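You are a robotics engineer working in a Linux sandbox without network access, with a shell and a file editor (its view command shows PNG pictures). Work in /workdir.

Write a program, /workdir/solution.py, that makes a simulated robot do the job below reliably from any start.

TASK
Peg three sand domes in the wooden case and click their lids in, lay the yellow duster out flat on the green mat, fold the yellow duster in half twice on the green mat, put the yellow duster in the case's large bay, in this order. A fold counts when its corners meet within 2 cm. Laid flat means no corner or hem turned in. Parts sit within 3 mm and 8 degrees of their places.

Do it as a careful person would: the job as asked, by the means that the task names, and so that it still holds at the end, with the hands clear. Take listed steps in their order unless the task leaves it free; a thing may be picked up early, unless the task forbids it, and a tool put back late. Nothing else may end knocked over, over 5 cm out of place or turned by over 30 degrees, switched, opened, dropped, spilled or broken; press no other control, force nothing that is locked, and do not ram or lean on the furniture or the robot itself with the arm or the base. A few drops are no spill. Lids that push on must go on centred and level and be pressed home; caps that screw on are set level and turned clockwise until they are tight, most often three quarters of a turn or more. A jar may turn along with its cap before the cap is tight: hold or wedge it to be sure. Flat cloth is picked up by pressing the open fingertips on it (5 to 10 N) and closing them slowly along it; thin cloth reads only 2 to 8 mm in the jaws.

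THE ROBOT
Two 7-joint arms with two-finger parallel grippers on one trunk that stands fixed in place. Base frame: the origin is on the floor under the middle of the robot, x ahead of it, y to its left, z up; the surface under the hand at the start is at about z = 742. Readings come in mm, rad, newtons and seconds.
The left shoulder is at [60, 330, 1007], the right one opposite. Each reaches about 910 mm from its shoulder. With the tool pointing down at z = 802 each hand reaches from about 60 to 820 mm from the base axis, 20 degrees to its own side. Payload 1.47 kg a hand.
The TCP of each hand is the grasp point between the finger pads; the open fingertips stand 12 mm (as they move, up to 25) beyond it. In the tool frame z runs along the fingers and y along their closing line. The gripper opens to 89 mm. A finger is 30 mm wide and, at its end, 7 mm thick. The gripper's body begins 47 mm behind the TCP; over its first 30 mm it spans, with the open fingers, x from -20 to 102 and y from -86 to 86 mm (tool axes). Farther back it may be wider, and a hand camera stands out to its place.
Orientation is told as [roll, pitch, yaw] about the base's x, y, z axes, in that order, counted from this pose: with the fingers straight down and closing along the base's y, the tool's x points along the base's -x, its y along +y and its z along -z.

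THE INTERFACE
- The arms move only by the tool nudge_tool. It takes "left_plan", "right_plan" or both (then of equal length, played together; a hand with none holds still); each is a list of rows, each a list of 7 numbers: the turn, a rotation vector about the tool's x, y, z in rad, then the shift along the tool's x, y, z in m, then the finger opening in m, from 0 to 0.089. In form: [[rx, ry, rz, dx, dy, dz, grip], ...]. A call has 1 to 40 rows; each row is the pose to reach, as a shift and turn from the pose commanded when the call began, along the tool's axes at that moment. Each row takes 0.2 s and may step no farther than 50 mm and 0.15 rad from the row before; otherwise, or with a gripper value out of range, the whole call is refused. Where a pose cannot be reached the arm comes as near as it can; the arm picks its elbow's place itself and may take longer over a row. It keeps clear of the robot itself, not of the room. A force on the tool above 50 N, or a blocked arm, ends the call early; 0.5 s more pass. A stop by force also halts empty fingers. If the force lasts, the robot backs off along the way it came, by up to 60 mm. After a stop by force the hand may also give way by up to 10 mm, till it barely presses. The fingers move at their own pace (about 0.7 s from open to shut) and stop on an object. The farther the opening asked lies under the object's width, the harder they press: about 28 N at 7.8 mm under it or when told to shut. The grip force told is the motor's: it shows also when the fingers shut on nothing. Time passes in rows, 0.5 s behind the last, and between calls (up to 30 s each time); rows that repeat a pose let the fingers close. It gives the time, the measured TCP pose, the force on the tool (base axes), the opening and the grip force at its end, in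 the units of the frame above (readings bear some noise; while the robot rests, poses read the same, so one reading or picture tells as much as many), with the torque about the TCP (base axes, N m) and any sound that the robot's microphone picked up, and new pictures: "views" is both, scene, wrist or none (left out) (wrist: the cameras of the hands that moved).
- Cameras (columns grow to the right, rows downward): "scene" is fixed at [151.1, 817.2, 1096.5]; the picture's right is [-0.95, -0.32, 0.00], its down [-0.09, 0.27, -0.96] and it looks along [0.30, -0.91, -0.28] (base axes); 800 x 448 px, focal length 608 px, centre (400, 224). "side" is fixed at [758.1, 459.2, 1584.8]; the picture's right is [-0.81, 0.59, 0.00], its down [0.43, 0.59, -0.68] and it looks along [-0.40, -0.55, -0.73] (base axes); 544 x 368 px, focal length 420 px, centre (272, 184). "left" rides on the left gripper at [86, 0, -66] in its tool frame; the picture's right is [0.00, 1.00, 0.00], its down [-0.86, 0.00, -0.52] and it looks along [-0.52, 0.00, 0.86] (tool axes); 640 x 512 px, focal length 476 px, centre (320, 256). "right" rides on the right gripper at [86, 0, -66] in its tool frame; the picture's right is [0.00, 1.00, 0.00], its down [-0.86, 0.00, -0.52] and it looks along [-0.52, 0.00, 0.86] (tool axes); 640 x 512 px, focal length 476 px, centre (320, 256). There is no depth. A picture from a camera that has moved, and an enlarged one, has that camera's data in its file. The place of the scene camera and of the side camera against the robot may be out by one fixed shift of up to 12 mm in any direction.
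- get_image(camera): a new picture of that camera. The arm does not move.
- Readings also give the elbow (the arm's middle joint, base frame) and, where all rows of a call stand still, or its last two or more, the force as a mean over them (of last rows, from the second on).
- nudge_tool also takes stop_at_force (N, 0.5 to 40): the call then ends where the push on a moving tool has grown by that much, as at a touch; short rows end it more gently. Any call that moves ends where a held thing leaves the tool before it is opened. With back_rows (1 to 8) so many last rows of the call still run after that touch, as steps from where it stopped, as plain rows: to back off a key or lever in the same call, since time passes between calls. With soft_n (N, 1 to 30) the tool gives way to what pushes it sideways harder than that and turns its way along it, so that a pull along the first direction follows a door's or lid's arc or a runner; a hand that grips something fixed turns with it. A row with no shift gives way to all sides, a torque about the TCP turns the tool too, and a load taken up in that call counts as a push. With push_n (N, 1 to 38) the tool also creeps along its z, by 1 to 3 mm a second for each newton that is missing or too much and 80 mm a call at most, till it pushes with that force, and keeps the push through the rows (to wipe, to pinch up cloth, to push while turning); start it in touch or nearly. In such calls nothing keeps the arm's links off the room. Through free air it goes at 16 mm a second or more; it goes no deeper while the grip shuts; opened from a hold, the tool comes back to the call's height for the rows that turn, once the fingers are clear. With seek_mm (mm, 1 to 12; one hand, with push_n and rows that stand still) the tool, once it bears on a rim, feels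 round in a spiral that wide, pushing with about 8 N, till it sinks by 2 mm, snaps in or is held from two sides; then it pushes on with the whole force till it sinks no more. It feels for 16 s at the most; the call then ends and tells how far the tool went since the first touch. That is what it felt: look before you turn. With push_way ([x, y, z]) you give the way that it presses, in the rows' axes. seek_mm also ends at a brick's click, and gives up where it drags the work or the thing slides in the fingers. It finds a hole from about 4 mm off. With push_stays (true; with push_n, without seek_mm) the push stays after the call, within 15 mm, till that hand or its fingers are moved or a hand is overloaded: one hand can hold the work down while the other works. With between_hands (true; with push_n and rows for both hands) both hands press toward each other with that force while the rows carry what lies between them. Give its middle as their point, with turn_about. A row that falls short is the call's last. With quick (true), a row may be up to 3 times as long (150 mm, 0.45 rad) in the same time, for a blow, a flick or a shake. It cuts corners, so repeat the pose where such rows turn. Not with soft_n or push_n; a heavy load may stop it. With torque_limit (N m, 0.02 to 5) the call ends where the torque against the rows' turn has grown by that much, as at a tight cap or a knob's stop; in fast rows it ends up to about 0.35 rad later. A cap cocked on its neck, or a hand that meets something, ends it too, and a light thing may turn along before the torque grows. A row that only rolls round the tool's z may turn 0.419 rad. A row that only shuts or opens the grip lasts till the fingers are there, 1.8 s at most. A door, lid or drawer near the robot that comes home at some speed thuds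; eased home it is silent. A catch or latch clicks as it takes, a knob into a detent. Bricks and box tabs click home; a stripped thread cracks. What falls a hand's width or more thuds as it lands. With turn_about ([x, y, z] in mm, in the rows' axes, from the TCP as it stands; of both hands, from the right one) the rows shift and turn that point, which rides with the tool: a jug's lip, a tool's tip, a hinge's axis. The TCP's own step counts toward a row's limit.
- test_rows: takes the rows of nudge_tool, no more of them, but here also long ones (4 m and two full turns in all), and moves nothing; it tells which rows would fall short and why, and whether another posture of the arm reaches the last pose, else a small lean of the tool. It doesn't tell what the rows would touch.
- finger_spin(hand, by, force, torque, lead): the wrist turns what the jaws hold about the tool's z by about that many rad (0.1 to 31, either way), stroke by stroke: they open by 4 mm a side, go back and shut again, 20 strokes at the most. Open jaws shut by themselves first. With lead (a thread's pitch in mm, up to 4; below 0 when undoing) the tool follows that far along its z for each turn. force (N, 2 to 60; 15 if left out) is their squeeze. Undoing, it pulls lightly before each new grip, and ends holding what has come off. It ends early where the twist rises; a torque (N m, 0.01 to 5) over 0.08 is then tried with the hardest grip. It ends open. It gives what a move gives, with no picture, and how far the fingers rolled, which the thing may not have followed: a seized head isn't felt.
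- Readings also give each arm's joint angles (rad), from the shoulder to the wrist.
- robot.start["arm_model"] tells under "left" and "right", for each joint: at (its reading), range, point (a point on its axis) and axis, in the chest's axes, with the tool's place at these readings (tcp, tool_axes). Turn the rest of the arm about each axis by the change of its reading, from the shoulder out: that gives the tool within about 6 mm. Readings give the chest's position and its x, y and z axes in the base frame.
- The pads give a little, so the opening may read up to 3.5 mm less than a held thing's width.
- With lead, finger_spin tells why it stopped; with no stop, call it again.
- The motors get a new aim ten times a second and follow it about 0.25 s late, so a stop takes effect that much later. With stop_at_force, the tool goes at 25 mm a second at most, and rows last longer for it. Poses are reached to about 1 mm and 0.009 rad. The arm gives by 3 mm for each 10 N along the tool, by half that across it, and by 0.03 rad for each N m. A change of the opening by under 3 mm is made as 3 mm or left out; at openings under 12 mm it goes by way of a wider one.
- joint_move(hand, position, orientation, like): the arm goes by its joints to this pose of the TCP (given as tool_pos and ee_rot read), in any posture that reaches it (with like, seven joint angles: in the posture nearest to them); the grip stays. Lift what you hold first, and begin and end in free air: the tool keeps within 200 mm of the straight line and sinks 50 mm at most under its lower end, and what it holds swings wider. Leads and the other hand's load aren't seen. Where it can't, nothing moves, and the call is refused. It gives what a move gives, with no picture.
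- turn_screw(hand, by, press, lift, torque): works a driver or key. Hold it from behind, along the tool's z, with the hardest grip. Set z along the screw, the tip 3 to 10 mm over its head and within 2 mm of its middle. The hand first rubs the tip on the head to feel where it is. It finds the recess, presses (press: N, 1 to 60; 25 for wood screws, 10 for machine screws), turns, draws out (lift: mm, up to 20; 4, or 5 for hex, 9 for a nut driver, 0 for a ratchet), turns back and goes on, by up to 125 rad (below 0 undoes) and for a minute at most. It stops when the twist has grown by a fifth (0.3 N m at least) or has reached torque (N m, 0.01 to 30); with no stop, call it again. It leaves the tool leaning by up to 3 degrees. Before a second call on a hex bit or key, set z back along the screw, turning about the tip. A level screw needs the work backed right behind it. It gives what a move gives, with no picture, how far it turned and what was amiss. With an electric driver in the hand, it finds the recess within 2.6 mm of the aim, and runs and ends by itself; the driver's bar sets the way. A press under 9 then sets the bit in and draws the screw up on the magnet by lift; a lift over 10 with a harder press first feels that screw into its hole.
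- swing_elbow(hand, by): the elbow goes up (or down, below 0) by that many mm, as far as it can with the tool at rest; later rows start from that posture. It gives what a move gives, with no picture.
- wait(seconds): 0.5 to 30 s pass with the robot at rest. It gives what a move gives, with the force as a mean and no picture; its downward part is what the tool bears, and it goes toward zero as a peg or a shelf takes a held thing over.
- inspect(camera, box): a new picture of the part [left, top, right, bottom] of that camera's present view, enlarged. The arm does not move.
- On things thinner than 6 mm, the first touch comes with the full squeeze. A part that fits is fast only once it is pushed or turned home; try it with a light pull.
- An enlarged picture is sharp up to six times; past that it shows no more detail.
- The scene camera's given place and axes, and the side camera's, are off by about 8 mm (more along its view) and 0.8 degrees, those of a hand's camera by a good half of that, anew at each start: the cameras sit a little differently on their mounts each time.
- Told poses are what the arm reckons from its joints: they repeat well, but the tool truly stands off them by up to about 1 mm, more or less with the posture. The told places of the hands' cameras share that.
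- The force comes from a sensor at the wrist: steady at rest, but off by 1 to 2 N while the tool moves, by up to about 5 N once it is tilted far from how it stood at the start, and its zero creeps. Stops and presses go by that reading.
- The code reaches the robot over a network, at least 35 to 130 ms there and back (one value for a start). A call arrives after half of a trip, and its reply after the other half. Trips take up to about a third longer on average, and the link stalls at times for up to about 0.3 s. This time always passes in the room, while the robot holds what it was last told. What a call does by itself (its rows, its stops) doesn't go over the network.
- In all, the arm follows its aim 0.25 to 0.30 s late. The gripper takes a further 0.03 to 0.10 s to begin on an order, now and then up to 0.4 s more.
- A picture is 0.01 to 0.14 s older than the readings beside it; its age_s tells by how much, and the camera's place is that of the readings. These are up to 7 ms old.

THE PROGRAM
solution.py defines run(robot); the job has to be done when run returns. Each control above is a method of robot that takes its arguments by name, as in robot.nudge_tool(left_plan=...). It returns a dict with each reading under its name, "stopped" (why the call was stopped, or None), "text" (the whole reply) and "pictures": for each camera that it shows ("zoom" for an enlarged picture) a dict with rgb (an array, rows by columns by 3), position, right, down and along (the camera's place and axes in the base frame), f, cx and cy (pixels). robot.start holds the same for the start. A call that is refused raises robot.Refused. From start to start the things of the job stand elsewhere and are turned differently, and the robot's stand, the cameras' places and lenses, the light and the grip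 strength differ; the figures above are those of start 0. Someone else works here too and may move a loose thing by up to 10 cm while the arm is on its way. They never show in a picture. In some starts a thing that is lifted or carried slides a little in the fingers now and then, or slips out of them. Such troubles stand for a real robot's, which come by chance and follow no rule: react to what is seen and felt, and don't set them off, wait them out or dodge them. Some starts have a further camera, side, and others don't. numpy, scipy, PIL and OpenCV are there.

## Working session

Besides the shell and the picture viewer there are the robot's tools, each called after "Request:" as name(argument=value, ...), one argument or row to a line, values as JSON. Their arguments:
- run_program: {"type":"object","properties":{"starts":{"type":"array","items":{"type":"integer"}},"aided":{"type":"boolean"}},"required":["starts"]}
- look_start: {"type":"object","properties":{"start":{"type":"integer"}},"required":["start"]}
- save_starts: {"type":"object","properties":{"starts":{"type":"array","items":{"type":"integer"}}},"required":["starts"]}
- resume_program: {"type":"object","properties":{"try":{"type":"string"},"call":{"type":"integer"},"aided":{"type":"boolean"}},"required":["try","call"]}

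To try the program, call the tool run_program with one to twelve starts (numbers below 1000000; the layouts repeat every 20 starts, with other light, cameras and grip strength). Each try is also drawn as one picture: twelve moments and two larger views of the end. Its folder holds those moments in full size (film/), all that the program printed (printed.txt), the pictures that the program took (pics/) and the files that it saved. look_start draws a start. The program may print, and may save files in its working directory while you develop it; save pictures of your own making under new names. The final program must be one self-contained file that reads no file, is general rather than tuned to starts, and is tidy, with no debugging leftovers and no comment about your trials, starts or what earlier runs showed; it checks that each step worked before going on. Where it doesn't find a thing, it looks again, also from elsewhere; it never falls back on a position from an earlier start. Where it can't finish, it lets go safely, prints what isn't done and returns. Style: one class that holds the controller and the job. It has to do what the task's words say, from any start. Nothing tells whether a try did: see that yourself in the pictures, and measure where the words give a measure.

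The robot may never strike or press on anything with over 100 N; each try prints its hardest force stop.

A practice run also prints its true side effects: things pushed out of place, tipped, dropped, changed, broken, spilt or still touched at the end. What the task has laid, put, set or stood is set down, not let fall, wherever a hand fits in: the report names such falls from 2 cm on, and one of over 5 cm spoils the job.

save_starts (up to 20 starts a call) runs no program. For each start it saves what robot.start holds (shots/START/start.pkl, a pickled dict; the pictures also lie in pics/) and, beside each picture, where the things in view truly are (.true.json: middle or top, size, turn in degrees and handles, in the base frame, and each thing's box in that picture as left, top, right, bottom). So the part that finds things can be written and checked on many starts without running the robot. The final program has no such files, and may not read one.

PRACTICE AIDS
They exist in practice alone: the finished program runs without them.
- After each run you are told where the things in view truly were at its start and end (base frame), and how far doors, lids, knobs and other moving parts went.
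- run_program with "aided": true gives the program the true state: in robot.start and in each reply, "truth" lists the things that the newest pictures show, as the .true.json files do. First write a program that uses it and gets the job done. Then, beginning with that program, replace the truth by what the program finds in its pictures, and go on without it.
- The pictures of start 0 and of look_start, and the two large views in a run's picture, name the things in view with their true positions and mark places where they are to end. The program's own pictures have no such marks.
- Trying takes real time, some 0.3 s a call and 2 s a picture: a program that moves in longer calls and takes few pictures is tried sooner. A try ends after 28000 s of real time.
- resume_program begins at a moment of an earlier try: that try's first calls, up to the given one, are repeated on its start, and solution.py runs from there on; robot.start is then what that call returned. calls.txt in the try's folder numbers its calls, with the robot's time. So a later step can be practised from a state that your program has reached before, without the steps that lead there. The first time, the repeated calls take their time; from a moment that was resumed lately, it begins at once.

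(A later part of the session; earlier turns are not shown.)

```bash
cd /workdir; cat src/a_head.py src/b_job.py src/b_motion.py src/f_job.py
```

```text
"""Pegs three domes in the case, clicks their lids in, then flattens, folds and stows the duster.

Lengths are in mm and angles in rad, in the base frame. A hand's attitude is (yaw, lean x, lean y):
the fingers point from straight down towards (lean x, lean y) by that vector's length.
"""
import itertools
from contextlib import suppress
import json, time  #dbg
from types import SimpleNamespace

import cv2
import numpy as np
from PIL import Image  #dbg
from scipy.optimize import least_squares
from scipy.spatial.distance import cdist
from scipy.spatial.transform import Rotation

HANDS = ('left', 'right')
SIGN = {'left': 1, 'right': -1}
OTHER = {'left': 'right', 'right': 'left'}
TIME_LIMIT = 2700
TABLE = 742.0
DOWN = np.diag([-1.0, 1.0, -1.0])
UP = np.array([0.0, 0.0, 1.0])
CAMERA, CAMERA_TILT = np.array([86.0, 0.0, -66.0]), 0.544
FINGERTIP = np.array([0.0, 0.0, 25.0])
PAD = 29.0
UPPER_ARM, FOREARM = 297.7, 351.2
# Balls that enclose a hand (tool axes), and the radii of those along its arm from the wrist back.
HAND_BALLS = np.array([[0, 0, 5, 22], [0, 0, -60, 48], [80, 0, -70, 34], [0, 0, -125, 48], [0, 0, -190, 50],
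                       [0, 0, -247, 62]], float)
RADII = np.r_[HAND_BALLS[:, 3], 75, 60, 65, 90, 65]
HAND_EDGES = np.array([[102, 28, -47], [102, -28, -47], [104, 0, -80], [-20, 62, -47], [-20, -62, -47],
                       [20, 62, -47], [20, -62, -47], [-45, 0, -95]], float)
# Points on a finger: across it, outward from its pad, and back from its tip.
FINGER = np.array([(x, y, z) for x in np.linspace(-14.5, 14.5, 7) for y, z in (
    (0, 0), (3.5, 0), (7, 0), (7, 4), (7, 8), (7, 12), (12, 17), (12, 21), (20, 26), (20, 34), (20, 45),
    (0, 6), (0, 12), (0, 18), (0, 24))])
LEANS = np.array([v for v in itertools.product(np.arange(-20, 21) * 0.05, repeat=2) if np.hypot(*v) < 1.03])

GRID = 50.0
CASE_HALF, BOARD_HALF = np.array([152.0, 115.0]), np.array([100.0, 55.0])
CASE_FLOOR, CASE_TOP, BOARD_TOP, PEG_TOP = TABLE + 6, TABLE + 24, TABLE + 8, TABLE + 13.3
BAY_OFFSET, BAY_HALF, PEG_OFFSET, PEG_BAY_HALF = 37.0, 109.0, -112.2, 33.8
PEG_ROW = (-68.5, 0.0, 68.5)
DUSTER = np.array([312.0, 330.0])
SIDE = DUSTER.mean()
# The first fold's upper layer is laid this much ahead, since it is the inner one in the second and so gains length.
LEAD = 5.0


class Trouble(Exception):
    """A step did not go as planned."""


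class Slipped(Trouble):
    """What a hand held has left it."""


def unit(v):
    v = np.asarray(v, float)
    return v / np.maximum(np.linalg.norm(v, axis=-1, keepdims=True), 1e-9)


def norm(v):
    return np.linalg.norm(v, axis=-1)


def wrap(angle, period=2 * np.pi):
    return (angle + period / 2) % period - period / 2


def heading(angle):
    return np.array([np.cos(angle), np.sin(angle)])


def bearing(v):
    return np.arctan2(v[..., 1], v[..., 0])


def perp(v):
    return np.array([-v[1], v[0]])


def cross(a, b):
    return a[..., 0] * b[..., 1] - a[..., 1] * b[..., 0]


def at(xy, z):
    return np.array([xy[0], xy[1], z], float)


def local(xy, pose):
    """Places in the axes of a pose (x, y, angle) on the table."""
    ahead = heading(pose[2])
    return (np.asarray(xy)[..., :2] - pose[:2]) @ np.stack([ahead, perp(ahead)], 1)


def placed(xy, pose):
    ahead = heading(pose[2])
    return pose[:2] + np.asarray(xy) @ np.stack([ahead, perp(ahead)])


def outside(*beyond):
    """The distance from a block, given how far a point lies beyond each pair of its faces; negative within."""
    beyond = np.stack(np.broadcast_arrays(*beyond), -1)
    return norm(np.maximum(beyond, 0)) + np.minimum(beyond.max(-1), 0)


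def tip_length(opening):
    """How far the fingertips stand beyond the TCP."""
    return FINGERTIP[2] - 13 * (opening / 89) ** 2.5


def finger_points(opening):
    return np.concatenate([FINGER * [1, side, -1] + [0, side * opening / 2, tip_length(opening)] for side in (1, -1)])


def axes_of(attitude):
    """The tool's axes (columns) for one attitude or an array of them."""
    o = np.asarray(attitude, float)
    zero = np.zeros_like(o[..., 0])
    lean = Rotation.from_rotvec(np.stack([o[..., 2], -o[..., 1], zero], -1))
    return (lean * Rotation.from_rotvec(np.stack([zero, zero, o[..., 0]], -1))).as_matrix() @ DOWN


def attitude_of(axes, yaw_near):
    lean = unit(axes[:2, 2]) * np.arccos(np.clip(-axes[2, 2], -1, 1))
    upright = Rotation.from_rotvec([-lean[1], lean[0], 0]).as_matrix() @ axes
    return np.array([yaw_near + wrap(bearing(-upright[:2, 0]) - yaw_near), *lean])


def angle_between(axes_a, axes_b):
    return Rotation.from_matrix(axes_a.T @ axes_b).magnitude()


def project(pic, points):
    d = np.asarray(points, float) - pic['position']
    depth = np.maximum(d @ pic['along'], 1e-3)
    return np.stack([pic['cx'] + pic['f'] * (d @ pic['right']) / depth,
                     pic['cy'] + pic['f'] * (d @ pic['down']) / depth], -1)


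def rays(pic, pixels):
    uv = np.asarray(pixels, float)
    return pic['along'] + ((uv[..., :1] - pic['cx']) * pic['right'] + (uv[..., 1:] - pic['cy']) * pic['down']) / pic['f']


def on_plane(pic, pixels, z):
    d = rays(pic, pixels)
    return pic['position'] + d * (z - pic['position'][2]) / d[..., 2:]


class Job:
    """The controller of both arms and the job that it does."""

    def __init__(self, robot):
        self.robot = robot
        self.reply = robot.start
        model = self.reply['arm_model']
        self.shoulder = {h: np.add(self.reply['chest position'], model[h]['point'][0]) for h in HANDS}
        self.sense = {h: np.sign(model[h]['axis'][0][2]) for h in HANDS}
        self.links = {h: SimpleNamespace(**{k: np.array(v, float) for k, v in model[h].items()}) for h in HANDS}
        self.place, self.attitude, self.grip = {}, {}, {}
        for h in HANDS:
            self.sync(h, rewind=True)
            self.grip[h] = 0.0 if self.read(h, 'finger_force') > 3 else min(89.0, float(self.read(h, 'width')))
        self.wall = self.shoulder['right'][1] - 160
        self.mounts, self.lenses = {h: np.zeros(6) for h in HANDS}, {}
        self.mat, self.near_x, self.left_y, self.case, self.board = None, None, None, None, None
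        self.free, self.loose, self.mistaken, self.held = None, {}, [], None
        self.pegged, self.lidded = [None] * 3, [None] * 3
        self.snaps, self.board_pushes = 0, 0
        self.random = np.random.default_rng(0)
        self.truth, self.shots, self.t0, self.mode, self.tag = robot.start.get('truth'), 0, time.time(), dict(self.MODE), ''  #dbg

    # ------------------------------------------------------------------ the arms' geometry

    def read(self, hand, name):
        return np.array(self.reply[f'{hand}_{name}'], float)

    def easy_yaw(self, hand, place):
        """The yaw that leaves the last joint in the middle of its range."""
        return bearing(np.asarray(place)[:2] - self.shoulder[hand][:2]) - np.pi

    def yaw_along(self, hand, place, way, period=np.pi):
        """The easiest yaw that lies along this way, give or take whole periods."""
        easy = self.easy_yaw(hand, place)
        return easy + wrap(bearing(way) - easy, period)

    def arm(self, hand, places, attitudes):
        """Where the arm lies for an array of tool poses, with its elbow up."""
        shoulder, axes = self.shoulder[hand], axes_of(attitudes)
        z = axes[..., 2]
        hand_balls = places[:, None] + HAND_BALLS[:, :3] @ axes.transpose(0, 2, 1)
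        flange = hand_balls[:, -1]
        offset = unit((flange - shoulder) * [1, 1, 0])
        for _ in range(3):
            offset = unit(offset - z * (offset * z).sum(1, keepdims=True))
            wrist = flange - 76 * offset
            span, out = norm(wrist - shoulder), unit((wrist - shoulder) * [1, 1, 0])
            rise = np.arcsin((wrist - shoulder)[:, 2] / span) + np.arccos(
                np.clip((UPPER_ARM ** 2 + span ** 2 - FOREARM ** 2) / (2 * UPPER_ARM * span), -1, 1))
            elbow = shoulder + UPPER_ARM * (out * np.cos(rise)[:, None] + UP * np.sin(rise)[:, None])
            dip = np.arctan2((wrist - elbow)[:, 2], ((wrist - elbow) * out).sum(1)) - 0.222
            forearm = out * np.cos(dip)[:, None] + UP * np.sin(dip)[:, None]
            bend = np.arctan2((z * out).sum(1) * np.sin(dip) - z[:, 2] * np.cos(dip), (z * forearm).sum(1))
            offset = np.where(bend[:, None] > 0.15, forearm, out)
        offset = unit(flange - wrist)
        guess = bearing(places - shoulder) - np.pi - attitudes[:, 0]
        roll = guess + wrap(np.arctan2(-(offset * axes[..., 1]).sum(1), (offset * axes[..., 0]).sum(1)) - guess)
        links = [wrist, (2 * wrist + elbow) / 3, (wrist + 2 * elbow) / 3, elbow, (elbow + shoulder) / 2]
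        return SimpleNamespace(axes=axes, balls=np.concatenate([hand_balls, np.stack(links, 1)], 1), wrist=wrist,
                               elbow=elbow, out=out, span=span, bend=bend, roll=roll)

    def wall_shortfall(self, hand, arm):
        """By how much the arm comes too near the wall beside the table."""
        ahead = ((arm.elbow - self.shoulder[hand]) * arm.out).sum(1)
        swung = self.shoulder[hand][1] + 0.6 * np.minimum(ahead - 52, 0) + 52 * arm.out[:, 1]
        nearest = np.min([(arm.balls[:, :6, 1] - RADII[:6]).min(1) - 25, arm.wrist[:, 1] - 152,
                          np.minimum(arm.elbow[:, 1], swung) - 152], 0)
        return np.maximum(self.wall - nearest, 0)

    def misfit(self, hand, places, attitudes, nearest=190):
        """Zero for tool poses that the arm reaches clear of the room, with its wrist no nearer than that to its
        shoulder; else about the mm that it lacks."""
        arm = self.arm(hand, places, attitudes)
        edges = places[:, None] + HAND_EDGES @ arm.axes.transpose(0, 2, 1)
        lacks = [arm.span - 625, nearest - arm.span, 100 * (0.25 - arm.bend), 100 * (abs(arm.roll) - 2.8),
                 (self.ground(edges, 15) + 8 - edges[..., 2]).max(1),
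                 (self.ground(arm.balls[:, 3:7], 40) + 8 + RADII[3:7] - arm.balls[:, 3:7, 2]).max(1)]
        return np.maximum(lacks, 0).sum(0) + self.wall_shortfall(hand, arm)

    def ground(self, xy, margin):
        """The height of what stands at these places: the mat, the case's rim, its large bay or its domes."""
        if self.case is None:
            return np.full(xy.shape[:-1], TABLE)
        xy = local(xy, self.case)
        blocks = [((PEG_OFFSET, 0), np.array([21, 91]) + margin), ((BAY_OFFSET, 0), BAY_HALF - margin), (0, CASE_HALF + margin)]
        return np.select([(abs(xy - middle) < half).all(-1) for middle, half in blocks], [792.0, CASE_FLOOR, CASE_TOP], TABLE)

    def best_pose(self, hand, tip, yaw, lean=(0, 0), leans=LEANS, flat=True):
        """The pose that fits and leans most nearly as asked, with the fingertips (flat: their lowest edge) at tip."""
        for options in (np.array([lean], float), leans):
            attitudes = np.c_[np.full(len(options), yaw), options]
            axes = axes_of(attitudes)
            places = tip - axes @ FINGERTIP + flat * UP * (15 * abs(axes[:, 2, :1]) + 5 * abs(axes[:, 2, 1:2]))
            lack = self.misfit(hand, places, attitudes)
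            cost = norm(options - lean) + 0.1 * lack
            k = np.argmin(cost)
            if lack[k] == 0:
                break
        return SimpleNamespace(place=places[k], attitude=attitudes[k], lack=lack[k], cost=cost[k])

    @staticmethod
    def gaps_between(lefts, rights):
        """The room between the arms for each of these left and each of these right ones, given by their balls."""
        apart = cdist(lefts.reshape(-1, 3), rights.reshape(-1, 3)).reshape(len(lefts), len(RADII), len(rights), -1)
        return (apart - RADII[:, None, None] - RADII).min((1, 3))

    def arms_gap(self, left, right):
        return self.gaps_between(*(self.arm(h, p.place[None], p.attitude[None]).balls for h, p in zip(HANDS, (left, right))))[0, 0]

    def chain(self, hand, joints):
        """The TCP, the tool's axes, the elbow and the Jacobian for an array of joint angles."""
        links = self.links[hand]
        turn, shift = np.tile(np.eye(3), (len(joints), 1, 1)), self.shoulder[hand] - links.point[0]
        points, axes = [], []
        for point, axis, change in zip(links.point, unit(links.axis), (joints - links.at).T):
            points.append(turn @ point + shift)
            axes.append(turn @ axis)
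            turn = turn @ Rotation.from_rotvec(np.outer(change, axis)).as_matrix()
            shift = points[-1] - turn @ point
        tcp = turn @ links.tcp + shift
        jacobian = np.concatenate([np.cross(axes, tcp - points) / 1000, axes], 2).transpose(1, 2, 0)
        return tcp, turn @ links.tool_axes.T, points[3], jacobian

    def reach(self, hand, joints, place, axes):
        """The joint angles and the elbow with which an arm reaches a pose nearby; like the arm, it changes them least."""
        for _ in range(2):
            tcp, tool, elbow, jacobian = self.chain(hand, joints)
            error = np.c_[(place - tcp) / 1000, Rotation.from_matrix(axes @ tool.transpose(0, 2, 1)).as_rotvec()]
            inverse = jacobian.transpose(0, 2, 1) @ np.linalg.inv(jacobian @ jacobian.transpose(0, 2, 1) + 1e-5 * np.eye(6))
            joints = joints + (inverse @ error[..., None])[..., 0]
        return joints, elbow

    def elbow_room(self, hand, joints, way):
        """How far each of these postures keeps the elbow off the wall and high up, and the joints off their limits
        and off the shoulder's dead point, while the hand follows the way."""
        room, (low, high) = np.full(len(joints), np.inf), self.links[hand].range.T
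        for (a, u), (b, v) in zip([(self.place[hand], self.attitude[hand])] + way, way):
            for s in np.linspace(0, 1, 2 + int(norm(b - a) / 30 + norm(v - u) / 0.15))[1:]:
                joints, elbow = self.reach(hand, joints, a + s * (b - a), axes_of(u + s * (v - u)))
                room = np.min([room, elbow[:, 1] - self.wall - 140, elbow[:, 2] - TABLE - 220, abs(elbow[:, 1]) - 60,
                               15 + 100 * np.minimum(joints - low, high - joints).min(1),
                               50 * np.hypot(joints[:, 1], np.cos(joints[:, 2]))], 0)
        return room

    # ------------------------------------------------------------------ motion

    def order(self, control, **arguments):
        try:
            self.reply = control(**arguments)
        except self.robot.Refused as refusal:
            raise Trouble(f'a move was refused: {refusal}') from None
        self.watch()  #dbg

    def mind_elbow(self, hand, way):
        """Swivels an arm about its resting hand where the posture that it has leaves too little room on that way."""
        place, axes = self.place[hand], axes_of(self.attitude[hand])
        postures = [self.read(hand, 'joint angles')[None]]
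        if self.elbow_room(hand, postures[0], way)[0] > 18:
            return
        for sign in (1, -1):
            onward = sign * np.eye(7)[0]
            for _ in range(12):
                free = np.linalg.svd(self.chain(hand, postures[-1])[3][0])[2][-1]
                onward = free * np.sign(free @ onward)
                postures.append(self.reach(hand, postures[-1] + 0.2 * onward, place, axes)[0])
            postures.reverse()
        postures = np.concatenate(postures)
        room = self.elbow_room(hand, postures, way)
        room = np.minimum(room[1:-1], (room[:-2] + room[2:]) / 2)
        steps = int(np.argmax(np.minimum(room, 35) - 0.7 * abs(np.arange(-11, 12)))) - 11
        self.log('elbow', hand, steps, np.round(room[[11, 11 + steps]]))  #dbg
        for k in np.linspace(0, steps, 1 + (abs(steps) + 2) // 3)[1:]:
            self.move_joints(hand, place, axes, postures[12 + round(k)])
        if steps: self.log('   joints off', np.round(self.read(hand, 'joint angles') - postures[12 + steps], 2).tolist())  #dbg

    def sync(self, hand, rewind=False):
        """Takes the measured pose for the commanded one; with rewind, the yaw's whole turns come from the joints."""
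        self.place[hand] = self.read(hand, 'tool_pos')
        if rewind:
            yaw = self.easy_yaw(hand, self.place[hand]) - self.sense[hand] * self.read(hand, 'joint angles')[6]
        else:
            yaw = self.attitude[hand][0]
        self.attitude[hand] = attitude_of(self.tool_axes(hand), yaw)

    def tool_axes(self, hand):
        return Rotation.from_euler('xyz', self.read(hand, 'ee_rot')).as_matrix() @ DOWN

    def fingertip(self, hand):
        return self.place[hand] + axes_of(self.attitude[hand]) @ FINGERTIP

    def play(self, ways, step=45.0, hold=0, **options):
        """Takes the hands through their waypoints (place, attitude, opening; None keeps a value) together."""
        turn = 0.13
        if options.get('quick'):
            step, turn = 90.0, 0.33
        now = {h: (self.place[h], self.attitude[h], self.grip[h]) for h in ways}
        poses = {h: [] for h in ways}
        for points in zip(*ways.values()):
            goal = {h: [old if new is None else np.array(new, float) for old, new in zip(now[h], point)]
                    for h, point in zip(ways, points)}
            rows = max(1, *(int(np.ceil(max(norm(goal[h][0] - now[h][0]) / step,
                                            1.08 * norm(goal[h][1] - now[h][1]) / turn))) for h in ways))
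            for h, s in itertools.product(ways, np.arange(1, rows + 1) / rows):
                poses[h].append((now[h][0] + s * (goal[h][0] - now[h][0]), now[h][1] + s * (goal[h][1] - now[h][1]),
                                 float(goal[h][2])))
            now = goal
        for h in ways:
            poses[h] += poses[h][-1:] * hold
        for first in range(0, max(map(len, poses.values())), 40):
            self.nudge({h: poses[h][first:first + 40] for h in ways}, options)
            if self.reply['stopped']:
                if 'stop_at_force' in options:
                    return
                raise (Slipped if 'left the tool' in self.reply['stopped'] else Trouble)(self.reply['stopped'])

    def nudge(self, poses, options):
        plans = {}
        for h, rows in poses.items():
            back = axes_of(self.attitude[h]).T
            plans[h + '_plan'] = [[*map(float, Rotation.from_matrix(back @ axes_of(o)).as_rotvec()),
                                   *map(float, back @ (p - self.place[h]) / 1000), g / 1000] for p, o, g in rows]
        self.order(self.robot.nudge_tool, **plans, **options)
        self.snaps += any(line.startswith('heard') and 'snap' in line for line in self.reply['text'].split('\n'))
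        worst = 0
        for h, rows in poses.items():
            self.place[h], self.attitude[h], self.grip[h] = rows[-1]
            off = norm(self.place[h] - self.read(h, 'tool_pos'))
            turned = angle_between(axes_of(self.attitude[h]), self.tool_axes(h))
            felt = self.reply['stopped'] or 'push_n' in options
            if felt or off > 1.5 or turned > 0.02:
                if not felt and (off > 6 or turned > 0.03): self.log('short', h, round(off, 1), round(turned, 3), self.notes())  #dbg
                self.sync(h)
            else:
                self.place[h] = 0.65 * self.place[h] + 0.35 * self.read(h, 'tool_pos')
            worst = max(worst, 0 if felt else off + 100 * turned)
        if worst > 30:
            raise Trouble('a hand fell short of its aim')

    def shift(self, hands, by, grip=None, **options):
        self.play({h: [(self.place[h] + by, None, grip)] for h in hands}, **options)

    def free_pose(self, hand, place, attitude):
        """The pose, or one near it that fits: leant about the fingertips, and moved off the wall if need be."""
        pose = self.best_pose(hand, place + axes_of(attitude) @ FINGERTIP, attitude[0], attitude[1:], flat=False)
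        aside = self.wall_shortfall(hand, self.arm(hand, pose.place[None], pose.attitude[None]))[0]
        return pose.place + [aside, aside, 0], pose.attitude

    def travel(self, goals, height=0.0):
        """Brings hands to (place, attitude, opening) through free air, no lower than height on the way."""
        ways = {}
        for h, (place, attitude, grip) in goals.items():
            start, end = (at(p, max(p[2], height)) for p in (self.place[h], place))
            ways[h] = [(*self.free_pose(h, start + s * (end - start), self.attitude[h] + s * (attitude - self.attitude[h])),
                        grip if s else None) for s in np.linspace(0, 1, 5)] + [(place, attitude, grip)]
        if all(place[2] >= height for place, _, _ in goals.values()):
            ways = {h: way[:-2] + way[-1:] for h, way in ways.items()}
        if all(self.place[h][2] >= height for h in goals):
            ways = {h: way[1:] for h, way in ways.items()}
        for h, way in ways.items():
            self.mind_elbow(h, [pose[:2] for pose in way])
        self.play(ways, quick=True, hold=1)

    def move_joints(self, hand, place, axes, like):
        self.order(self.robot.joint_move, hand=hand, position=place.tolist(), like=[float(q) for q in like],
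                   orientation=Rotation.from_matrix(axes @ DOWN).as_euler('xyz').tolist())
        self.sync(hand, rewind=True)
        if self.reply['stopped']:
            raise Trouble(self.reply['stopped'])

    def posture(self, hand, place, attitude):
        """Goes to a pose by the joints, ending with the elbow up and the shoulder half turned."""
        arm = self.arm(hand, place[None], attitude[None])
        way, sense = bearing(arm.out[0]), self.sense[hand]
        first = 0.5 * way + 0.1 if hand == 'right' else way
        self.move_joints(hand, place, axes_of(attitude), [sense * first, 0, sense * (way - first), 2, 0, 1.2, sense * arm.roll[0]])

    def tidy_arm(self, hand):
        """Brings an elbow that has strayed sideways or down back up."""
        place, attitude = self.place[hand], self.attitude[hand]
        strayed = norm(self.read(hand, 'elbow') - self.arm(hand, place[None], attitude[None]).elbow[0])
        if strayed > 90 or abs(self.read(hand, 'joint angles')[0]) > 1.4:
            self.posture(hand, place, attitude)

    def open_wide(self, hand):
        if self.read(hand, 'width') < 87:
            self.shift([hand], 0, grip=89, hold=2)

    def view_pose(self, hand, aim, distance, yaw, tilt=0.0):
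        """The pose that fits and has the camera look at aim from that far, as nearly as it can from straight above
        (or tilted by so much, with the tool more upright)."""
        lean = (tilt - CAMERA_TILT) * heading(yaw)
        attitudes = np.c_[np.full(len(LEANS) + 1, yaw), np.r_[[lean], LEANS]]
        axes = axes_of(attitudes)
        places = aim - axes @ (CAMERA + distance * np.array([-np.sin(CAMERA_TILT), 0, np.cos(CAMERA_TILT)]))
        k = np.argmin(norm(attitudes[:, 1:] - lean) + 0.1 * self.misfit(hand, places, attitudes))
        return places[k], attitudes[k]


    # ------------------------------------------------------------------ the job

    def work(self):
        """Takes the steps in their order, as far as they succeed, and ends with the hands clear."""
        steps = [('find the mat and the case', self.survey),
                 ('peg the domes', lambda: self.fit_parts(DOME, self.pegged, self.peg_dome)),
                 ('click the lids in', lambda: self.fit_parts(LID, self.lidded, self.click_lid)),
                 ('flatten, fold and stow the duster', self.put_duster_away)]
        for k, (_, step) in enumerate(steps):
            try:
                self.log('STEP', _)  #dbg
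                step()
            except Trouble as trouble:
                print(f'Not done: {"; ".join(name for name, _ in steps[k:])} ({trouble}).')
                break
        else:
            print('Done: the domes are pegged, their lids are in, and the folded duster lies in the large bay.')
        if self.near_x is not None:
            with suppress(Trouble):
                self.travel({h: self.rest_pose(h) for h in HANDS}, 860)
```

```bash
cd /workdir; cat src/e_cloth.py
```

```text
    # ------------------------------------------------------------------ the duster: looking and pinching

    def rest_pose(self, hand):
        place = np.array([480, self.case[1] + 290, 1040] if hand == 'left' else [560, self.wall + 230, 1040])
        return place, np.array([self.easy_yaw(hand, place), 0, 0]), 89

    def park(self, hand):
        if norm(self.place[hand] - self.rest_pose(hand)[0]) > 20:
            self.travel({hand: self.rest_pose(hand)}, 860)

    def find_duster(self):
        """Looks down on the mat beside the case, and again from elsewhere until the whole duster shows."""
        over = np.array([self.near_x + 180, self.case[1] - 305])
        for attempt in range(5):
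            pose = self.view_pose('right', at(over, TABLE), 560, -1.5 * np.pi)
            self.travel({'left': self.rest_pose('left'), 'right': (*pose, 89)}, 860)
            for h in HANDS:
                self.tidy_arm(h)
            self.open_wide('right')
            shape = self.duster_shape(self.picture('right'))
            self.cloth_truth()  #dbg
            if shape is not None and shape.cut is None:
                return shape
            self.log('look again', None if shape is None else shape.cut)  #dbg
            aim = shape.cut if shape is not None else self.case[:2] + [100 * attempt - 100, -100]
            over = over + unit(aim - over) * 90
        raise Trouble('the duster is not to be seen whole')

    @staticmethod
    def spot(xy, ridge, inward, opening=40, play=0.0, neat=False, deeper=None, most=np.inf):
        """A place to pinch: the way its ridge will run (give or take play) and the way into the cloth. In a neat
        pinch the inner finger stays put, and the ridge is spread out afterwards. The spot moves by deeper for each
        mm more of opening; a pinch thicker than most has caught a second layer."""
        return SimpleNamespace(xy=xy, ridge=ridge, inward=inward, opening=opening, play=play, neat=neat, most=most,
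                               deeper=inward / 2 if deeper is None else deeper, shut=xy + neat * inward * opening / 2)

    def pinch_poses(self, hand, spot):
        """The ways in which a hand can stand on a spot with its fingers' faces along the spot's ridge."""
        found, easy = [], self.easy_yaw(hand, spot.xy)
        floor = min(self.ground(spot.xy, 0), CASE_FLOOR)
        tips = UP * tip_length(spot.opening)
        fingers = tips + [[x, s * (spot.opening / 2 + y), z] for x in (-16, 16) for s in (-1, 1) for y, z in ((8, 0), (20, -25))]
        for half_turn, off in itertools.product((0, 1, -1), (0, 0.25, -0.25, 0.5, -0.5, 0.8, -0.8, 1.2, -1.2, 1.57)):
            if abs(off) <= spot.play:
                yaw = easy + wrap(spot.ridge - easy, np.pi) + half_turn * np.pi + off
                pose = self.best_pose(hand, at(spot.xy, floor), yaw, leans=np.outer(np.arange(-12, 16) * -0.05, heading(yaw)))
                pose.cost = 2 * pose.cost + abs(off) + 0.15 * abs(yaw - easy)
                axes = axes_of(pose.attitude)
                pose.place = pose.place + axes @ (FINGERTIP - tips)
                outer = pose.place + fingers @ axes.T
                if pose.lack < 6 and (self.ground(outer[:, :2], 6) <= np.maximum(outer[:, 2], floor)).all():
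                    found.append(pose)
        return sorted(found, key=lambda pose: pose.cost)[:5]

    def hover(self, openings, ways, clear=45):
        """Brings the hands over the first poses of their ways, ready to follow them."""
        self.travel({h: (*self.free_pose(h, way[0].place + UP * clear, way[0].attitude), openings[h]) for h, way in ways.items()}, 850)
        for h, way in ways.items():
            self.mind_elbow(h, [(pose.place, pose.attitude) for pose in way] + [(way[-1].place + UP * 60, way[-1].attitude)])

    def press(self, hands, force):
        """Lowers fingertips that stand just over the cloth until they press on it."""
        for _ in range(3):
            self.shift(hands, 0, push_n=force, hold=3)
            hands = [h for h in hands if self.read(h, 'wrist_force')[2] < 0.65 * force]
            if not hands:
                return

    def work_fingers(self, openings, drifts, force):
        """Slowly opens or shuts fingertips that press on the cloth, while each hand moves by its drift. The fingers
        grow longer as they shut, so the hands make up for that."""
        steps = int(max(abs(opening - self.grip[h]) for h, opening in openings.items()) // 6.5) + 1
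        ways = {}
        for h, opening in openings.items():
            first, along = self.grip[h], axes_of(self.attitude[h])[:, 2] * (1 if opening > self.grip[h] else 0.7)
            ways[h] = [(self.place[h] + drifts[h] * (w - first) / (opening - first) + along * (tip_length(first) - tip_length(w)), None, w)
                       for w in np.maximum(np.linspace(first, opening, steps + 1)[1:], 12)]
        self.play(ways, hold=1, push_n=force)

    def gather(self, poses, openings, drifts, force=7):
        """Presses the open fingertips down at these poses, shuts them slowly and lifts them a little. Meanwhile each
        hand moves by its drift times the way of a finger."""
        hands = list(poses)
        self.play({h: [(pose.place + UP * 25, pose.attitude, openings[h]), (pose.place + UP * 5, None, None)]
                   for h, pose in poses.items()}, step=25)
        self.press(hands, force)
        self.say('press', hands)  #dbg
        with suppress(Slipped):
            self.work_fingers(dict.fromkeys(hands, 12), {h: drifts[h] * (openings[h] - 12) / 2 for h in hands}, force)
        self.say('worked', hands)  #dbg
        stalled = hands
        for drift, opening in ((5, 7), (0, 0), (0, 0)):
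            with suppress(Slipped):
                self.play({h: [(self.place[h] + UP * 3 + drifts[h] * drift, None, opening), (None, None, None), (None, None, 0)]
                           for h in stalled})
            self.say('shut', stalled)  #dbg
            stalled = [h for h in stalled if self.read(h, 'finger_force') < 14 and self.read(h, 'width') > 5]
            if not stalled:
                break
        self.lift(hands, 25)
        self.say('lifted', hands)  #dbg

    def pinch(self, spots, ways, clear=45, tries=4):
        """Pinches up a ridge of cloth at each spot. A hand that misses tries again with a larger bite, and one that
        has caught two layers with a smaller one."""
        hands, places = list(spots), {h: ways[h][0].place for h in spots}
        self.hover({h: spots[h].opening for h in hands}, ways, clear)
        for h, spot in spots.items():
            spot.outer = -np.sign(axes_of(ways[h][0].attitude)[:2, 1] @ spot.inward)
        for attempt in range(tries):
            self.gather({h: SimpleNamespace(place=places[h], attitude=ways[h][0].attitude) for h in hands},
                        {h: spots[h].opening for h in hands}, {h: -self.outward(h, spots[h]) * spots[h].neat for h in hands})
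            widths = {h: self.read(h, 'width') for h in hands}
            hands = [h for h in hands if widths[h] < 1.8 or (widths[h] > spots[h].most and attempt < 2)]
            if not hands:
                return
            self.log('MISS', hands, widths)  #dbg
            held = {h: spots[h] for h in (hands if attempt < tries - 1 else spots) if self.holds(h)}
            if held:
                self.shift(held, -UP * 24, step=13)
                self.spread(held)
            for h in hands:
                bite = -8 if widths[h] >= 1.8 else 8 if spots[h].opening >= 40 else 5
                spots[h].opening, places[h] = spots[h].opening + bite, places[h] + at(spots[h].deeper * bite, 0)
        self.lift(list(spots), 45)
        raise Trouble('a pinch missed')

    def outward(self, hand, spot):
        """The level way from the inner finger to the outer one."""
        return at(unit(axes_of(self.attitude[hand])[:2, 1]), 0) * spot.outer

    def lift(self, hands, by):
        """Raises the hands, also where something slips from them on the way."""
        ways = {h: [(*self.free_pose(h, self.place[h] + UP * by, self.attitude[h]), None)] if by > 30
                else [(self.place[h] + UP * by, None, None)] for h in hands}
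        for _ in range(3):
            with suppress(Slipped):
                return self.play(ways, step=15)

    def holds(self, hand):
        return self.grip[hand] < 5 and self.read(hand, 'width') > 0.6

    def spread(self, spots, sweep=0):
        """Undoes pinches: the fingers press and open, in a neat pinch the outer one alone, and move outward by sweep."""
        self.press(spots, 4)
        openings = {h: spot.opening + 8 for h, spot in spots.items()}
        self.work_fingers(openings, {h: self.outward(h, spot) * (spot.neat * openings[h] / 2 + sweep) for h, spot in spots.items()}, 4)
        self.say('spread', spots)  #dbg

    def canted(self, hand, tip, outward):
        """A pose with the fingertips at tip, and the outer one a little lower than the inner where the arm allows."""
        yaw, lean = self.attitude[hand][0], self.attitude[hand][1:]
        leans = np.outer(np.arange(-15, 16) * 0.05, heading(yaw)) - 0.02 * outward[:2]
        pose = self.best_pose(hand, tip, yaw, leans[norm(leans - lean).argmin()], leans)
        return pose if pose.lack < 10 else self.best_pose(hand, tip, yaw, lean)

    def release(self, spots, onward=None):
        """Lets go of cloth that lies. Either the ridges are tipped over by that much in the way of the drag, or the
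        hands land inward, so that the loose corners trail under the outer fingers, and these spread the ridges out."""
        if onward is None:
            sweep, out = 14, {h: self.outward(h, spot) for h, spot in spots.items()}
            self.carry_cloth({h: [self.canted(h, at(self.fingertip(h) - out[h] * sweep, TABLE + 5), out[h])] for h in spots}, step=7)
            self.spread(spots, sweep)
        else:
            self.shift(spots, -UP * 10, step=7)
            self.play({h: [(None, None, 20), (self.place[h] + UP * 6, None, None),
                           (*self.free_pose(h, self.place[h] + at(onward, 9), self.attitude[h]), None)] for h in spots}, step=14)
        self.lift(list(spots), 45)

    def let_go(self):
        """Lays whatever cloth the hands still hold on the mat, opens them and lifts them clear."""
        for _ in range(4):
            try:
                if self.read('right', 'elbow')[1] < self.wall + 145:
                    self.shift(['right'], np.array([50.0, 30, 5]), step=20)
                holding = [h for h in HANDS if self.holds(h)]
                if len(holding) == 1 and self.fingertip(holding[0])[2] > TABLE + 120:
                    self.park(OTHER[holding[0]])
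                    above = at([self.near_x + 170, self.left_y - 130], self.fingertip(holding[0])[2])
                    self.carry_cloth({holding[0]: [self.best_pose(holding[0], above, self.attitude[holding[0]][0])]}, step=35)
                if holding:
                    tips = {h: self.fingertip(h) for h in holding}
                    self.carry_cloth({h: [self.best_pose(h, at(tip, self.ground(tip[:2], 25) + 20), self.attitude[h][0], self.attitude[h][1:])]
                                      for h, tip in tips.items()}, step=35)
                    self.shift(holding, 0, grip=30, hold=1)
                for h in HANDS:
                    if self.fingertip(h)[2] < TABLE + 80:
                        self.lift([h], 60)
                return self.park('left')
            except Trouble as trouble:
                self.log('TROUBLE again', trouble)  #dbg
        self.shift(HANDS, UP * 20, grip=30, hold=1)

    # ------------------------------------------------------------------ the duster: laying

    def lay_by_one(self, spot):
        """Hangs the duster from one spot and drags it out on the mat, so that a corner trails on the left.
        Gives the place where the hand let go, or None if the spot is out of reach."""
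        start, end = np.array([self.near_x + 50, self.left_y - 15]), np.array([self.near_x + 290, self.left_y - 360])
        best = None
        for pose in self.pinch_poses('right', spot):
            yaw = pose.attitude[0]
            turn = np.clip(self.easy_yaw('right', end) - yaw, -1, 1)
            way = [self.best_pose('right', tip, yaw + turn * s) for s, tip in
                   ((0.2, at(spot.xy, TABLE + 230)), (1, at(start, TABLE + 455)),
                    (1, at((start + end) / 2, TABLE + 230)), (1, at(end, TABLE + 18)))]
            cost = pose.cost + sum(p.cost for p in way) / 4
            if max(p.lack for p in way) < 15 and (best is None or cost < best[0]):
                best = cost, pose, way
        if best is None:
            return None
        _, pose, way = best
        self.pinch({'right': spot}, {'right': [pose] + way}, clear=90)
        self.play({'right': [(p.place, p.attitude, None) for p in way[:2]]}, hold=2)
        self.play({'right': [(p.place, p.attitude, None) for p in way[2:]]}, step=38)
        self.say('laid', ['right'])  #dbg
        self.release({'right': spot}, unit(end - start) * 22)
        return end

    @staticmethod
    def lay(end, drag, length, longest, tip=None, from_left=False):
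        """A two-handed lay: where it ends, whether it is dragged away from the robot (1) or towards it (-1), the
        length that hangs below the hands, the most that may lie between them, and how far the pinches are tipped over."""
        return SimpleNamespace(end=np.array(end), drag=np.array([drag, 0.0]), length=length, longest=longest, tip=tip, from_left=from_left)

    @staticmethod
    def stations(held, lay, span):
        """The stations from the pinch up to where the cloth hangs, and from there down to where it lies and up again."""
        middle, angle = (held['left'] + held['right']) / 2, bearing(held['left'] - held['right'])
        turn = wrap(np.pi / 2 - angle)
        end = lay.end - [0, span / 2 * lay.from_left]
        hang = end - lay.drag * (lay.length + 30)
        up = [(middle + (hang - middle) * onward ** 2, angle + turn * onward, TABLE + 25 + lay.length * rise, turn * onward)
              for onward, rise in ((0.25, 0.34), (0.5, 0.68), (0.75, 1), (1, 1))]
        down = [(hang + (end - hang) * s, angle + turn, TABLE + height, turn) for s, height in
                ((0, lay.length + 22), (0.33, lay.length * 0.7), (0.66, lay.length * 0.36), (0.9, 30), (1, 13 if lay.tip else 20))]
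        return up, down + [(end + lay.drag * (lay.tip or 0), angle + turn, TABLE + 70, turn)]

    def pair_way(self, hand, yaw, stations, span):
        """A hand's poses at stations (middle, direction from right to left, height, turn from the pinch)."""
        return [self.best_pose(hand, at(middle + SIGN[hand] * heading(angle) * span / 2, z), yaw + turn) for middle, angle, z, turn in stations]

    def plan_pair(self, spots, lay=None):
        """Chooses how two hands stand on their spots so that both can follow the whole lay; None if they cannot."""
< truncated lines 245-273 >
...**options):
            self.carry_cloth({h: self.pair_way(h, yaws[h], stations, span) for h in HANDS}, **options)

        up = self.stations(held, lay, max(span, lay.longest - 40))[0]
        follow(up, step=40, hold=1)
        self.say('up', HANDS)  #dbg
        if lay.longest > span:
            slack, span = span, lay.longest
            follow(up[-1:], stop_at_force=2.5)
            self.say('taut from %.0f to %.0f' % (slack, norm(self.fingertip('left') - self.fingertip('right'))), HANDS)  #dbg
            span = max(slack, norm(self.fingertip('left') - self.fingertip('right')) - 8)
        down = self.stations(held, lay, span)[1]
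        self.mind_elbow('right', [(pose.place, pose.attitude) for pose in self.pair_way('right', yaws['right'], down, span)])
        follow(down[:1], hold=2)
        follow(down[1:-1], step=32)
        self.say('laid', HANDS)  #dbg
        self.release(spots, lay.tip and lay.drag * lay.tip)

    def both_ways(self, a, b):
        """Two places as (left hand's, right hand's), the likelier order first."""
        middle = (a.point + b.point) / 2
        across = perp(sum(unit(middle - self.shoulder[h][:2]) for h in HANDS))
        return [(a, b), (b, a)][::1 if (a.point - b.point) @ across > 0 else -1]

    # ------------------------------------------------------------------ the duster: unfolding

    def tip_near(self, shape, index):
        """The outline's tip at this index, or a blunt one made there."""
        point = shape.line[index]
        near = [t for t in shape.tips if norm(t.point - point) < 22]
        if not near:
            near = [SimpleNamespace(index=index, point=point, real=0.0, blunt=10.0, inward=unit(shape.centre - point))]
            shape.tips += near
        return min(near, key=lambda t: norm(t.point - point))

    def plan_ends(self, shape, head):
        """A lay by the corner that trailed behind one hand and by the duster's other end."""
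        first = self.tip_near(shape, np.argmax(norm(shape.line - head)))
        last = self.tip_near(shape, np.argmax(norm(shape.line - first.point)))
        for left, right in self.both_ways(first, last):
            across = unit(left.point - right.point)
            spots = {h: self.spot(t.point + unit(t.inward + s * across) * 28, bearing(across), s * across, play=1.57)
                     for h, t, s in (('left', left, -1), ('right', right, 1))}
            plan = self.plan_pair(spots, self.lay([self.near_x + 25, self.left_y - 20], -1, 0.92 * SIDE, 1.35 * SIDE, 22, True))
            if plan:
                plan.likely = [(np.array([1, 0]), 1.0)] + [
                    (unit([-0.3, s]), 0.8 if t is first else 0.35) for t, s in ((left, 1), (right, -1))]
                return plan
        return None

    def plan_hem(self, shape, likely, over):
        """A lay by two neighbouring corners. The outline's tips may be where a fold meets a hem; likely tells in
        which ways the last lay has put true corners outermost, and how surely."""
        openness = np.clip((shape.area / DUSTER.prod() - 0.5) / 0.3, 0.25, 0.8)
        known = [(self.tip_near(shape, np.argmax(shape.line @ way)), value) for way, value in likely]
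        for tip in shape.tips:
            tip.trust = max([openness * tip.real] + [value + 0.3 * tip.real for t, value in known if t is tip])
        found = []
        for a, b in itertools.permutations(shape.tips, 2):
            between = np.roll(shape.line, -a.index, 0)[:(b.index - a.index) % len(shape.line)]
            chord = norm(b.point - a.point)
            if 0.6 * SIDE < chord < 1.12 * SIDE and 2 * len(between) < 1.4 * chord:
                bow = abs(cross(between - a.point, unit(b.point - a.point))).max()
                found.append((a.trust + b.trust - bow / 80 - max(abs(chord - 0.97 * SIDE) - 20, 0) / 100, a, b))
        for score, a, b in sorted(found, key=lambda f: -f[0]):
            self.log('hem', np.round(a.point), np.round(b.point), round(score, 2), round(a.real, 1), round(b.real, 1))  #dbg
            inward = perp(unit(b.point - a.point))
            plans = [self.plan_drag(left, right, inward, over, 3.2 if openness < 0.3 else np.inf) for left, right in self.both_ways(a, b) if score > 0.7]
            if any(plans):
                return min(filter(None, plans), key=lambda plan: plan.cost + 0.5 * plan.lay.drag[0])
        return None

    def plan_drag(self, left, right, inward, over, most):
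        """A lay with the hem ahead, and with the same face up unless the duster is to be turned over."""
        across = unit(left.point - right.point)
        onward = np.sign(cross(across, inward)) * (-1 if over else 1)
        spots = {'left': self.corner_spot(left, -across, inward, most), 'right': self.corner_spot(right, across, inward, most)}
        x = self.near_x + 15 + 30 * over if onward < 0 else max(self.near_x - 25, self.mat[0] + 20) + SIDE + 15 - 30 * over
        plan = self.plan_pair(spots, self.lay([x, self.left_y - SIDE / 2 - 22], onward, SIDE - 15, SIDE - 20, 50 if over else None))
        if plan:
            plan.likely = [(unit([-onward, s]), 0.7) for s in (0.8, -0.8)] + [
                (unit([onward, s]), min(0.4, 0.4 * tip.trust)) for tip, s in ((left, 1), (right, -1))]
        return plan

    def corner_spot(self, tip, along, inward, most):
        if tip.real > 0.5:
            return self.spot(tip.corner + along * 30 + inward * 15, bearing(inward), along, 40, 0.5, True, along / 2 + 0.7 * inward, most)
        into = unit(2 * tip.inward + inward + along)
        return self.spot(tip.point + into * 32, bearing(perp(into)), into, play=1.2, neat=True)

    def single_spots(self, shape, anywhere):
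        """Spots to hang the duster from: the outline's far tips, unless anywhere will do, then any part of its rim."""
        for tip in sorted(shape.tips, key=lambda t: -norm(t.point - shape.centre) * self.random.uniform(0.6, 1)) * (not anywhere):
            yield self.spot(tip.point + tip.inward * 26, bearing(tip.inward), tip.inward, play=1.57)
        for point in self.random.permutation(shape.line[::15]):
            inward = unit(shape.centre - point)
            yield self.spot(point + inward * 26, bearing(inward), inward, play=1.57)

    def pull_hem(self, square, way):
        """Presses two fingertips on the corners of the far hem (way 1) or the near one (-1), and draws them outward
        and apart. Tells whether they were in reach."""
        k = int(np.argmax((square.corners + np.roll(square.corners, -1, 0))[:, 0] * way))
        corners = np.roll(square.corners, -k, 0)
        inward = perp(unit(corners[1] - corners[0]))
        ends = [SimpleNamespace(point=p, blunt=b) for p, b in zip(corners[:2], np.roll(square.blunt, -k))]
        left, right = self.both_ways(*ends)[0]
        across = unit(left.point - right.point)
        spots = {h: self.spot(end.point + unit(inward - s * across) * (17 + end.blunt), bearing(inward), inward, 0, play=0.8)
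                 for h, end, s in (('left', left, 1), ('right', right, -1))}
        plan = self.plan_pair(spots)
        if plan is None:
            return False
        room = corners[:2, 0].min() - self.near_x + 5 if way < 0 else self.near_x + 410 - corners[:2, 0].max()
        onward = -inward * np.clip(room, 0, 75)
        apart = across * (max(square.sides[k - 2] - square.sides[k], 0) + left.blunt + right.blunt + 8) / 2
        for h, s in zip(HANDS, (1, -1)):
            attitude = plan.ways[h][0].attitude
            plan.ways[h].append(self.best_pose(h, at(spots[h].xy + onward + s * apart, TABLE), attitude[0], attitude[1:],
                                               np.outer(np.arange(-15, 16) * 0.05, heading(attitude[0]))))
        self.hover(dict.fromkeys(HANDS, 0), plan.ways)
        self.play({h: [(start.place + UP * 5, start.attitude, None)] for h, (start, _) in plan.ways.items()}, step=22)
        self.press(HANDS, 4)
        self.say('press', HANDS)  #dbg
        self.play({h: [(self.place[h] + end.place - start.place, end.attitude, None)] for h, (start, end) in plan.ways.items()},
                  step=12, hold=1, push_n=4)
        self.say('pulled', HANDS)  #dbg
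        self.lift(HANDS, 45)
        return True

    def press_on(self, hand, way, opening):
        """Presses a hand's fingertips on the duster at the first pose of its way."""
        self.park(OTHER[hand])
        self.hover({hand: opening}, {hand: way}, 50)
        self.play({hand: [(way[0].place + UP * 12, way[0].attitude, None)]}, step=20)
        self.press([hand], 4)
        self.say('press', [hand])  #dbg

    def iron(self, corner, out, cant, length):
        """Flattens a corner: of two fingertips on the duster, the inner one holds it down while the outer one, higher
        by the cant, strokes out to the corner. Tells whether the corner was in reach."""
        out, self.end = unit(out), dict.fromkeys(HANDS, 0)
        floor = min(self.ground(corner - out * 60, 0), CASE_FLOOR)
        points, options = np.array([at(corner - out * (14 + length * s), floor) for s in (1, 0.5)]), []
        for h in HANDS:
            attitudes, costs, _ = self.leanings(h, points, self.yaw_along(h, corner, perp(out)), 0.0, True)
            options.append((costs[0] + norm(corner - self.fingertip(h)[:2]) / 5000, h, attitudes[0]))
        cost, hand, attitude = min(options, key=lambda option: option[0])
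        self.log('iron', hand, np.round(corner), np.round(out, 2), cant, 'cost %.2f' % cost)  #dbg
        if cost > 1.5:
            return False
        self.press_on(hand, [self.pose_at(hand, point, attitude + np.r_[0, out * cant], 12) for point in points], 12)
        self.work_fingers({hand: 12 + length}, {hand: at(out, 0) * length / 2}, 4)
        self.say('ironed', [hand])  #dbg
        self.lift([hand], 45)
        return True

    def smooth(self, square):
        """Irons the corner that is turned in the most or has the most rucks near it; tells whether there was one."""
        rucks = [square.rucks[norm(square.rucks - corner) < 110] for corner in square.corners]
        needs = 40 * np.maximum(square.blunt - 7.5, 0) + list(map(len, rucks))
        k = needs.argmax()
        corner = square.corners[k]
        out = unit(corner - square.corners[[k - 1, k - 3]]).sum(0) / 2
        if len(rucks[k]) > 15 and square.blunt[k] < 12:
            out = out + unit(corner - np.median(rucks[k], 0))
        self.log('SMOOTH', np.round(needs), np.round(square.blunt))  #dbg
        return needs[k] > 15 and self.iron(corner, out, self.mode['smooth'], 76)

    def look_in_case(self):
        """Looks down on the case's large bay; gives the duster's outline."""
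        pose = self.view_pose('left', at(placed([BAY_OFFSET, 0], self.case), TABLE), 400, -1.5 * np.pi)
        self.travel({'left': (*pose, 89), 'right': self.rest_pose('right')}, 860)
        pic = self.picture('left')
        self.case = self.refine_box(pic, CASE_HALF, CASE_TOP, self.case)
        return self.duster_shape(pic, CASE_FLOOR + 6)

    def fetch_back(self, shape):
        """Takes the duster out of the case and lays it on the mat."""
        centre = local((self.look_in_case() or shape).centre, self.case)
        xy = placed(np.clip(centre - [BAY_OFFSET, 0], -50, 50) + [BAY_OFFSET, 0], self.case)
        spot = self.spot(xy, self.case[2], perp(heading(self.case[2])), play=1.57)
        poses = self.pinch_poses('left', spot)
        if not poses:
            raise Trouble('the duster is out of reach')
        self.pinch({'left': spot}, {'left': poses[:1]})
        self.carry_cloth({'left': [self.best_pose('left', at(xy, TABLE + 400), poses[0].attitude[0])]}, step=35)
        self.let_go()

    @staticmethod
    def flaw(square):
        """By how many mm the outline falls short of that of a flat rectangle."""
        if square is None:
            return np.inf
        return max(square.wavy, square.blunt.max() - 2, abs(square.sides[:2] - square.sides[2:]).max() / 2, square.skew / 5,
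                   DUSTER.sum() + 4 - square.sides.sum() / 2)

    def flatten(self, likely):
        """Works the duster open by turns of hanging and dragging it, then smooths it; gives its outline. A corner
        that stays turned in is underneath, and comes on top when the duster is turned over."""
        head, chores = None, []
        hangs = closed_lays = open_lays = 0
        while self.reply['t'] < TIME_LIMIT:
            try:
                self.tag = 'top'  #dbg
                shape = self.find_duster()
                square = self.square_of(shape)
                flaw = self.flaw(square)
                self.log('ROUND after %.0f' % flaw, 'area', round(shape.area), square and ('sides', np.round(square.sides).tolist(), 'wavy', round(square.wavy), 'blunt', np.round(square.blunt).tolist(), 'skew', round(square.skew), 'rucks', len(square.rucks)))  #dbg
                if self.ground(shape.centre, 0) > TABLE:
                    self.log('DO fetch')  #dbg
                    self.fetch_back(shape)
                    head, likely, chores = None, [], []
                    continue
                done = False
                while chores and 8 < flaw < 65 and not done:
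                    chore = chores.pop(0)
                    done = self.smooth(square) if chore == 'smooth' else (chore > 0 or flaw < 25) and self.pull_hem(square, chore)
                if done:
                    self.log('DO', chore)  #dbg
                    continue
                if flaw < 11 + min(open_lays, 2) and square.blunt.max() < 10:
                    if square.centre[0] < self.near_x + 205 or not self.pull_hem(square, -1):
                        return square
                    self.log('DO nearer')  #dbg
                    continue
                closed_lays = 0 if shape.area > 0.7 * DUSTER.prod() else closed_lays
                open_lays = open_lays + 1 if flaw < 45 else 0
                if head is not None:
                    plan, slack = self.plan_ends(shape, head), 25
                else:
                    over = open_lays % 4 == 3 and square.blunt.max() > 12
                    plan, slack = self.plan_hem(shape, likely, over) if closed_lays < 2 else None, 4
                self.log('DO', 'one' if plan is None else 'hem%+d' % plan.lay.drag[0] + ' over' * bool(plan.lay.tip) if head is None else 'ends')  #dbg
                hem, head, likely, chores = head is None, None, [], []
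                if plan:
                    closed_lays += hem
                    self.lay_by_two(plan, slack)
                    likely, chores = plan.likely, ['smooth'] if plan.lay.tip else [1, 'smooth', 'smooth', -1]
                else:
                    hangs, closed_lays = hangs + 1, 0
                    head = next((end for end in map(self.lay_by_one, self.single_spots(shape, hangs % 2 == 0)) if end is not None), None)
            except Trouble as trouble:
                self.log('TROUBLE', trouble)  #dbg
                self.let_go()
        raise Trouble('the duster does not come flat')
```

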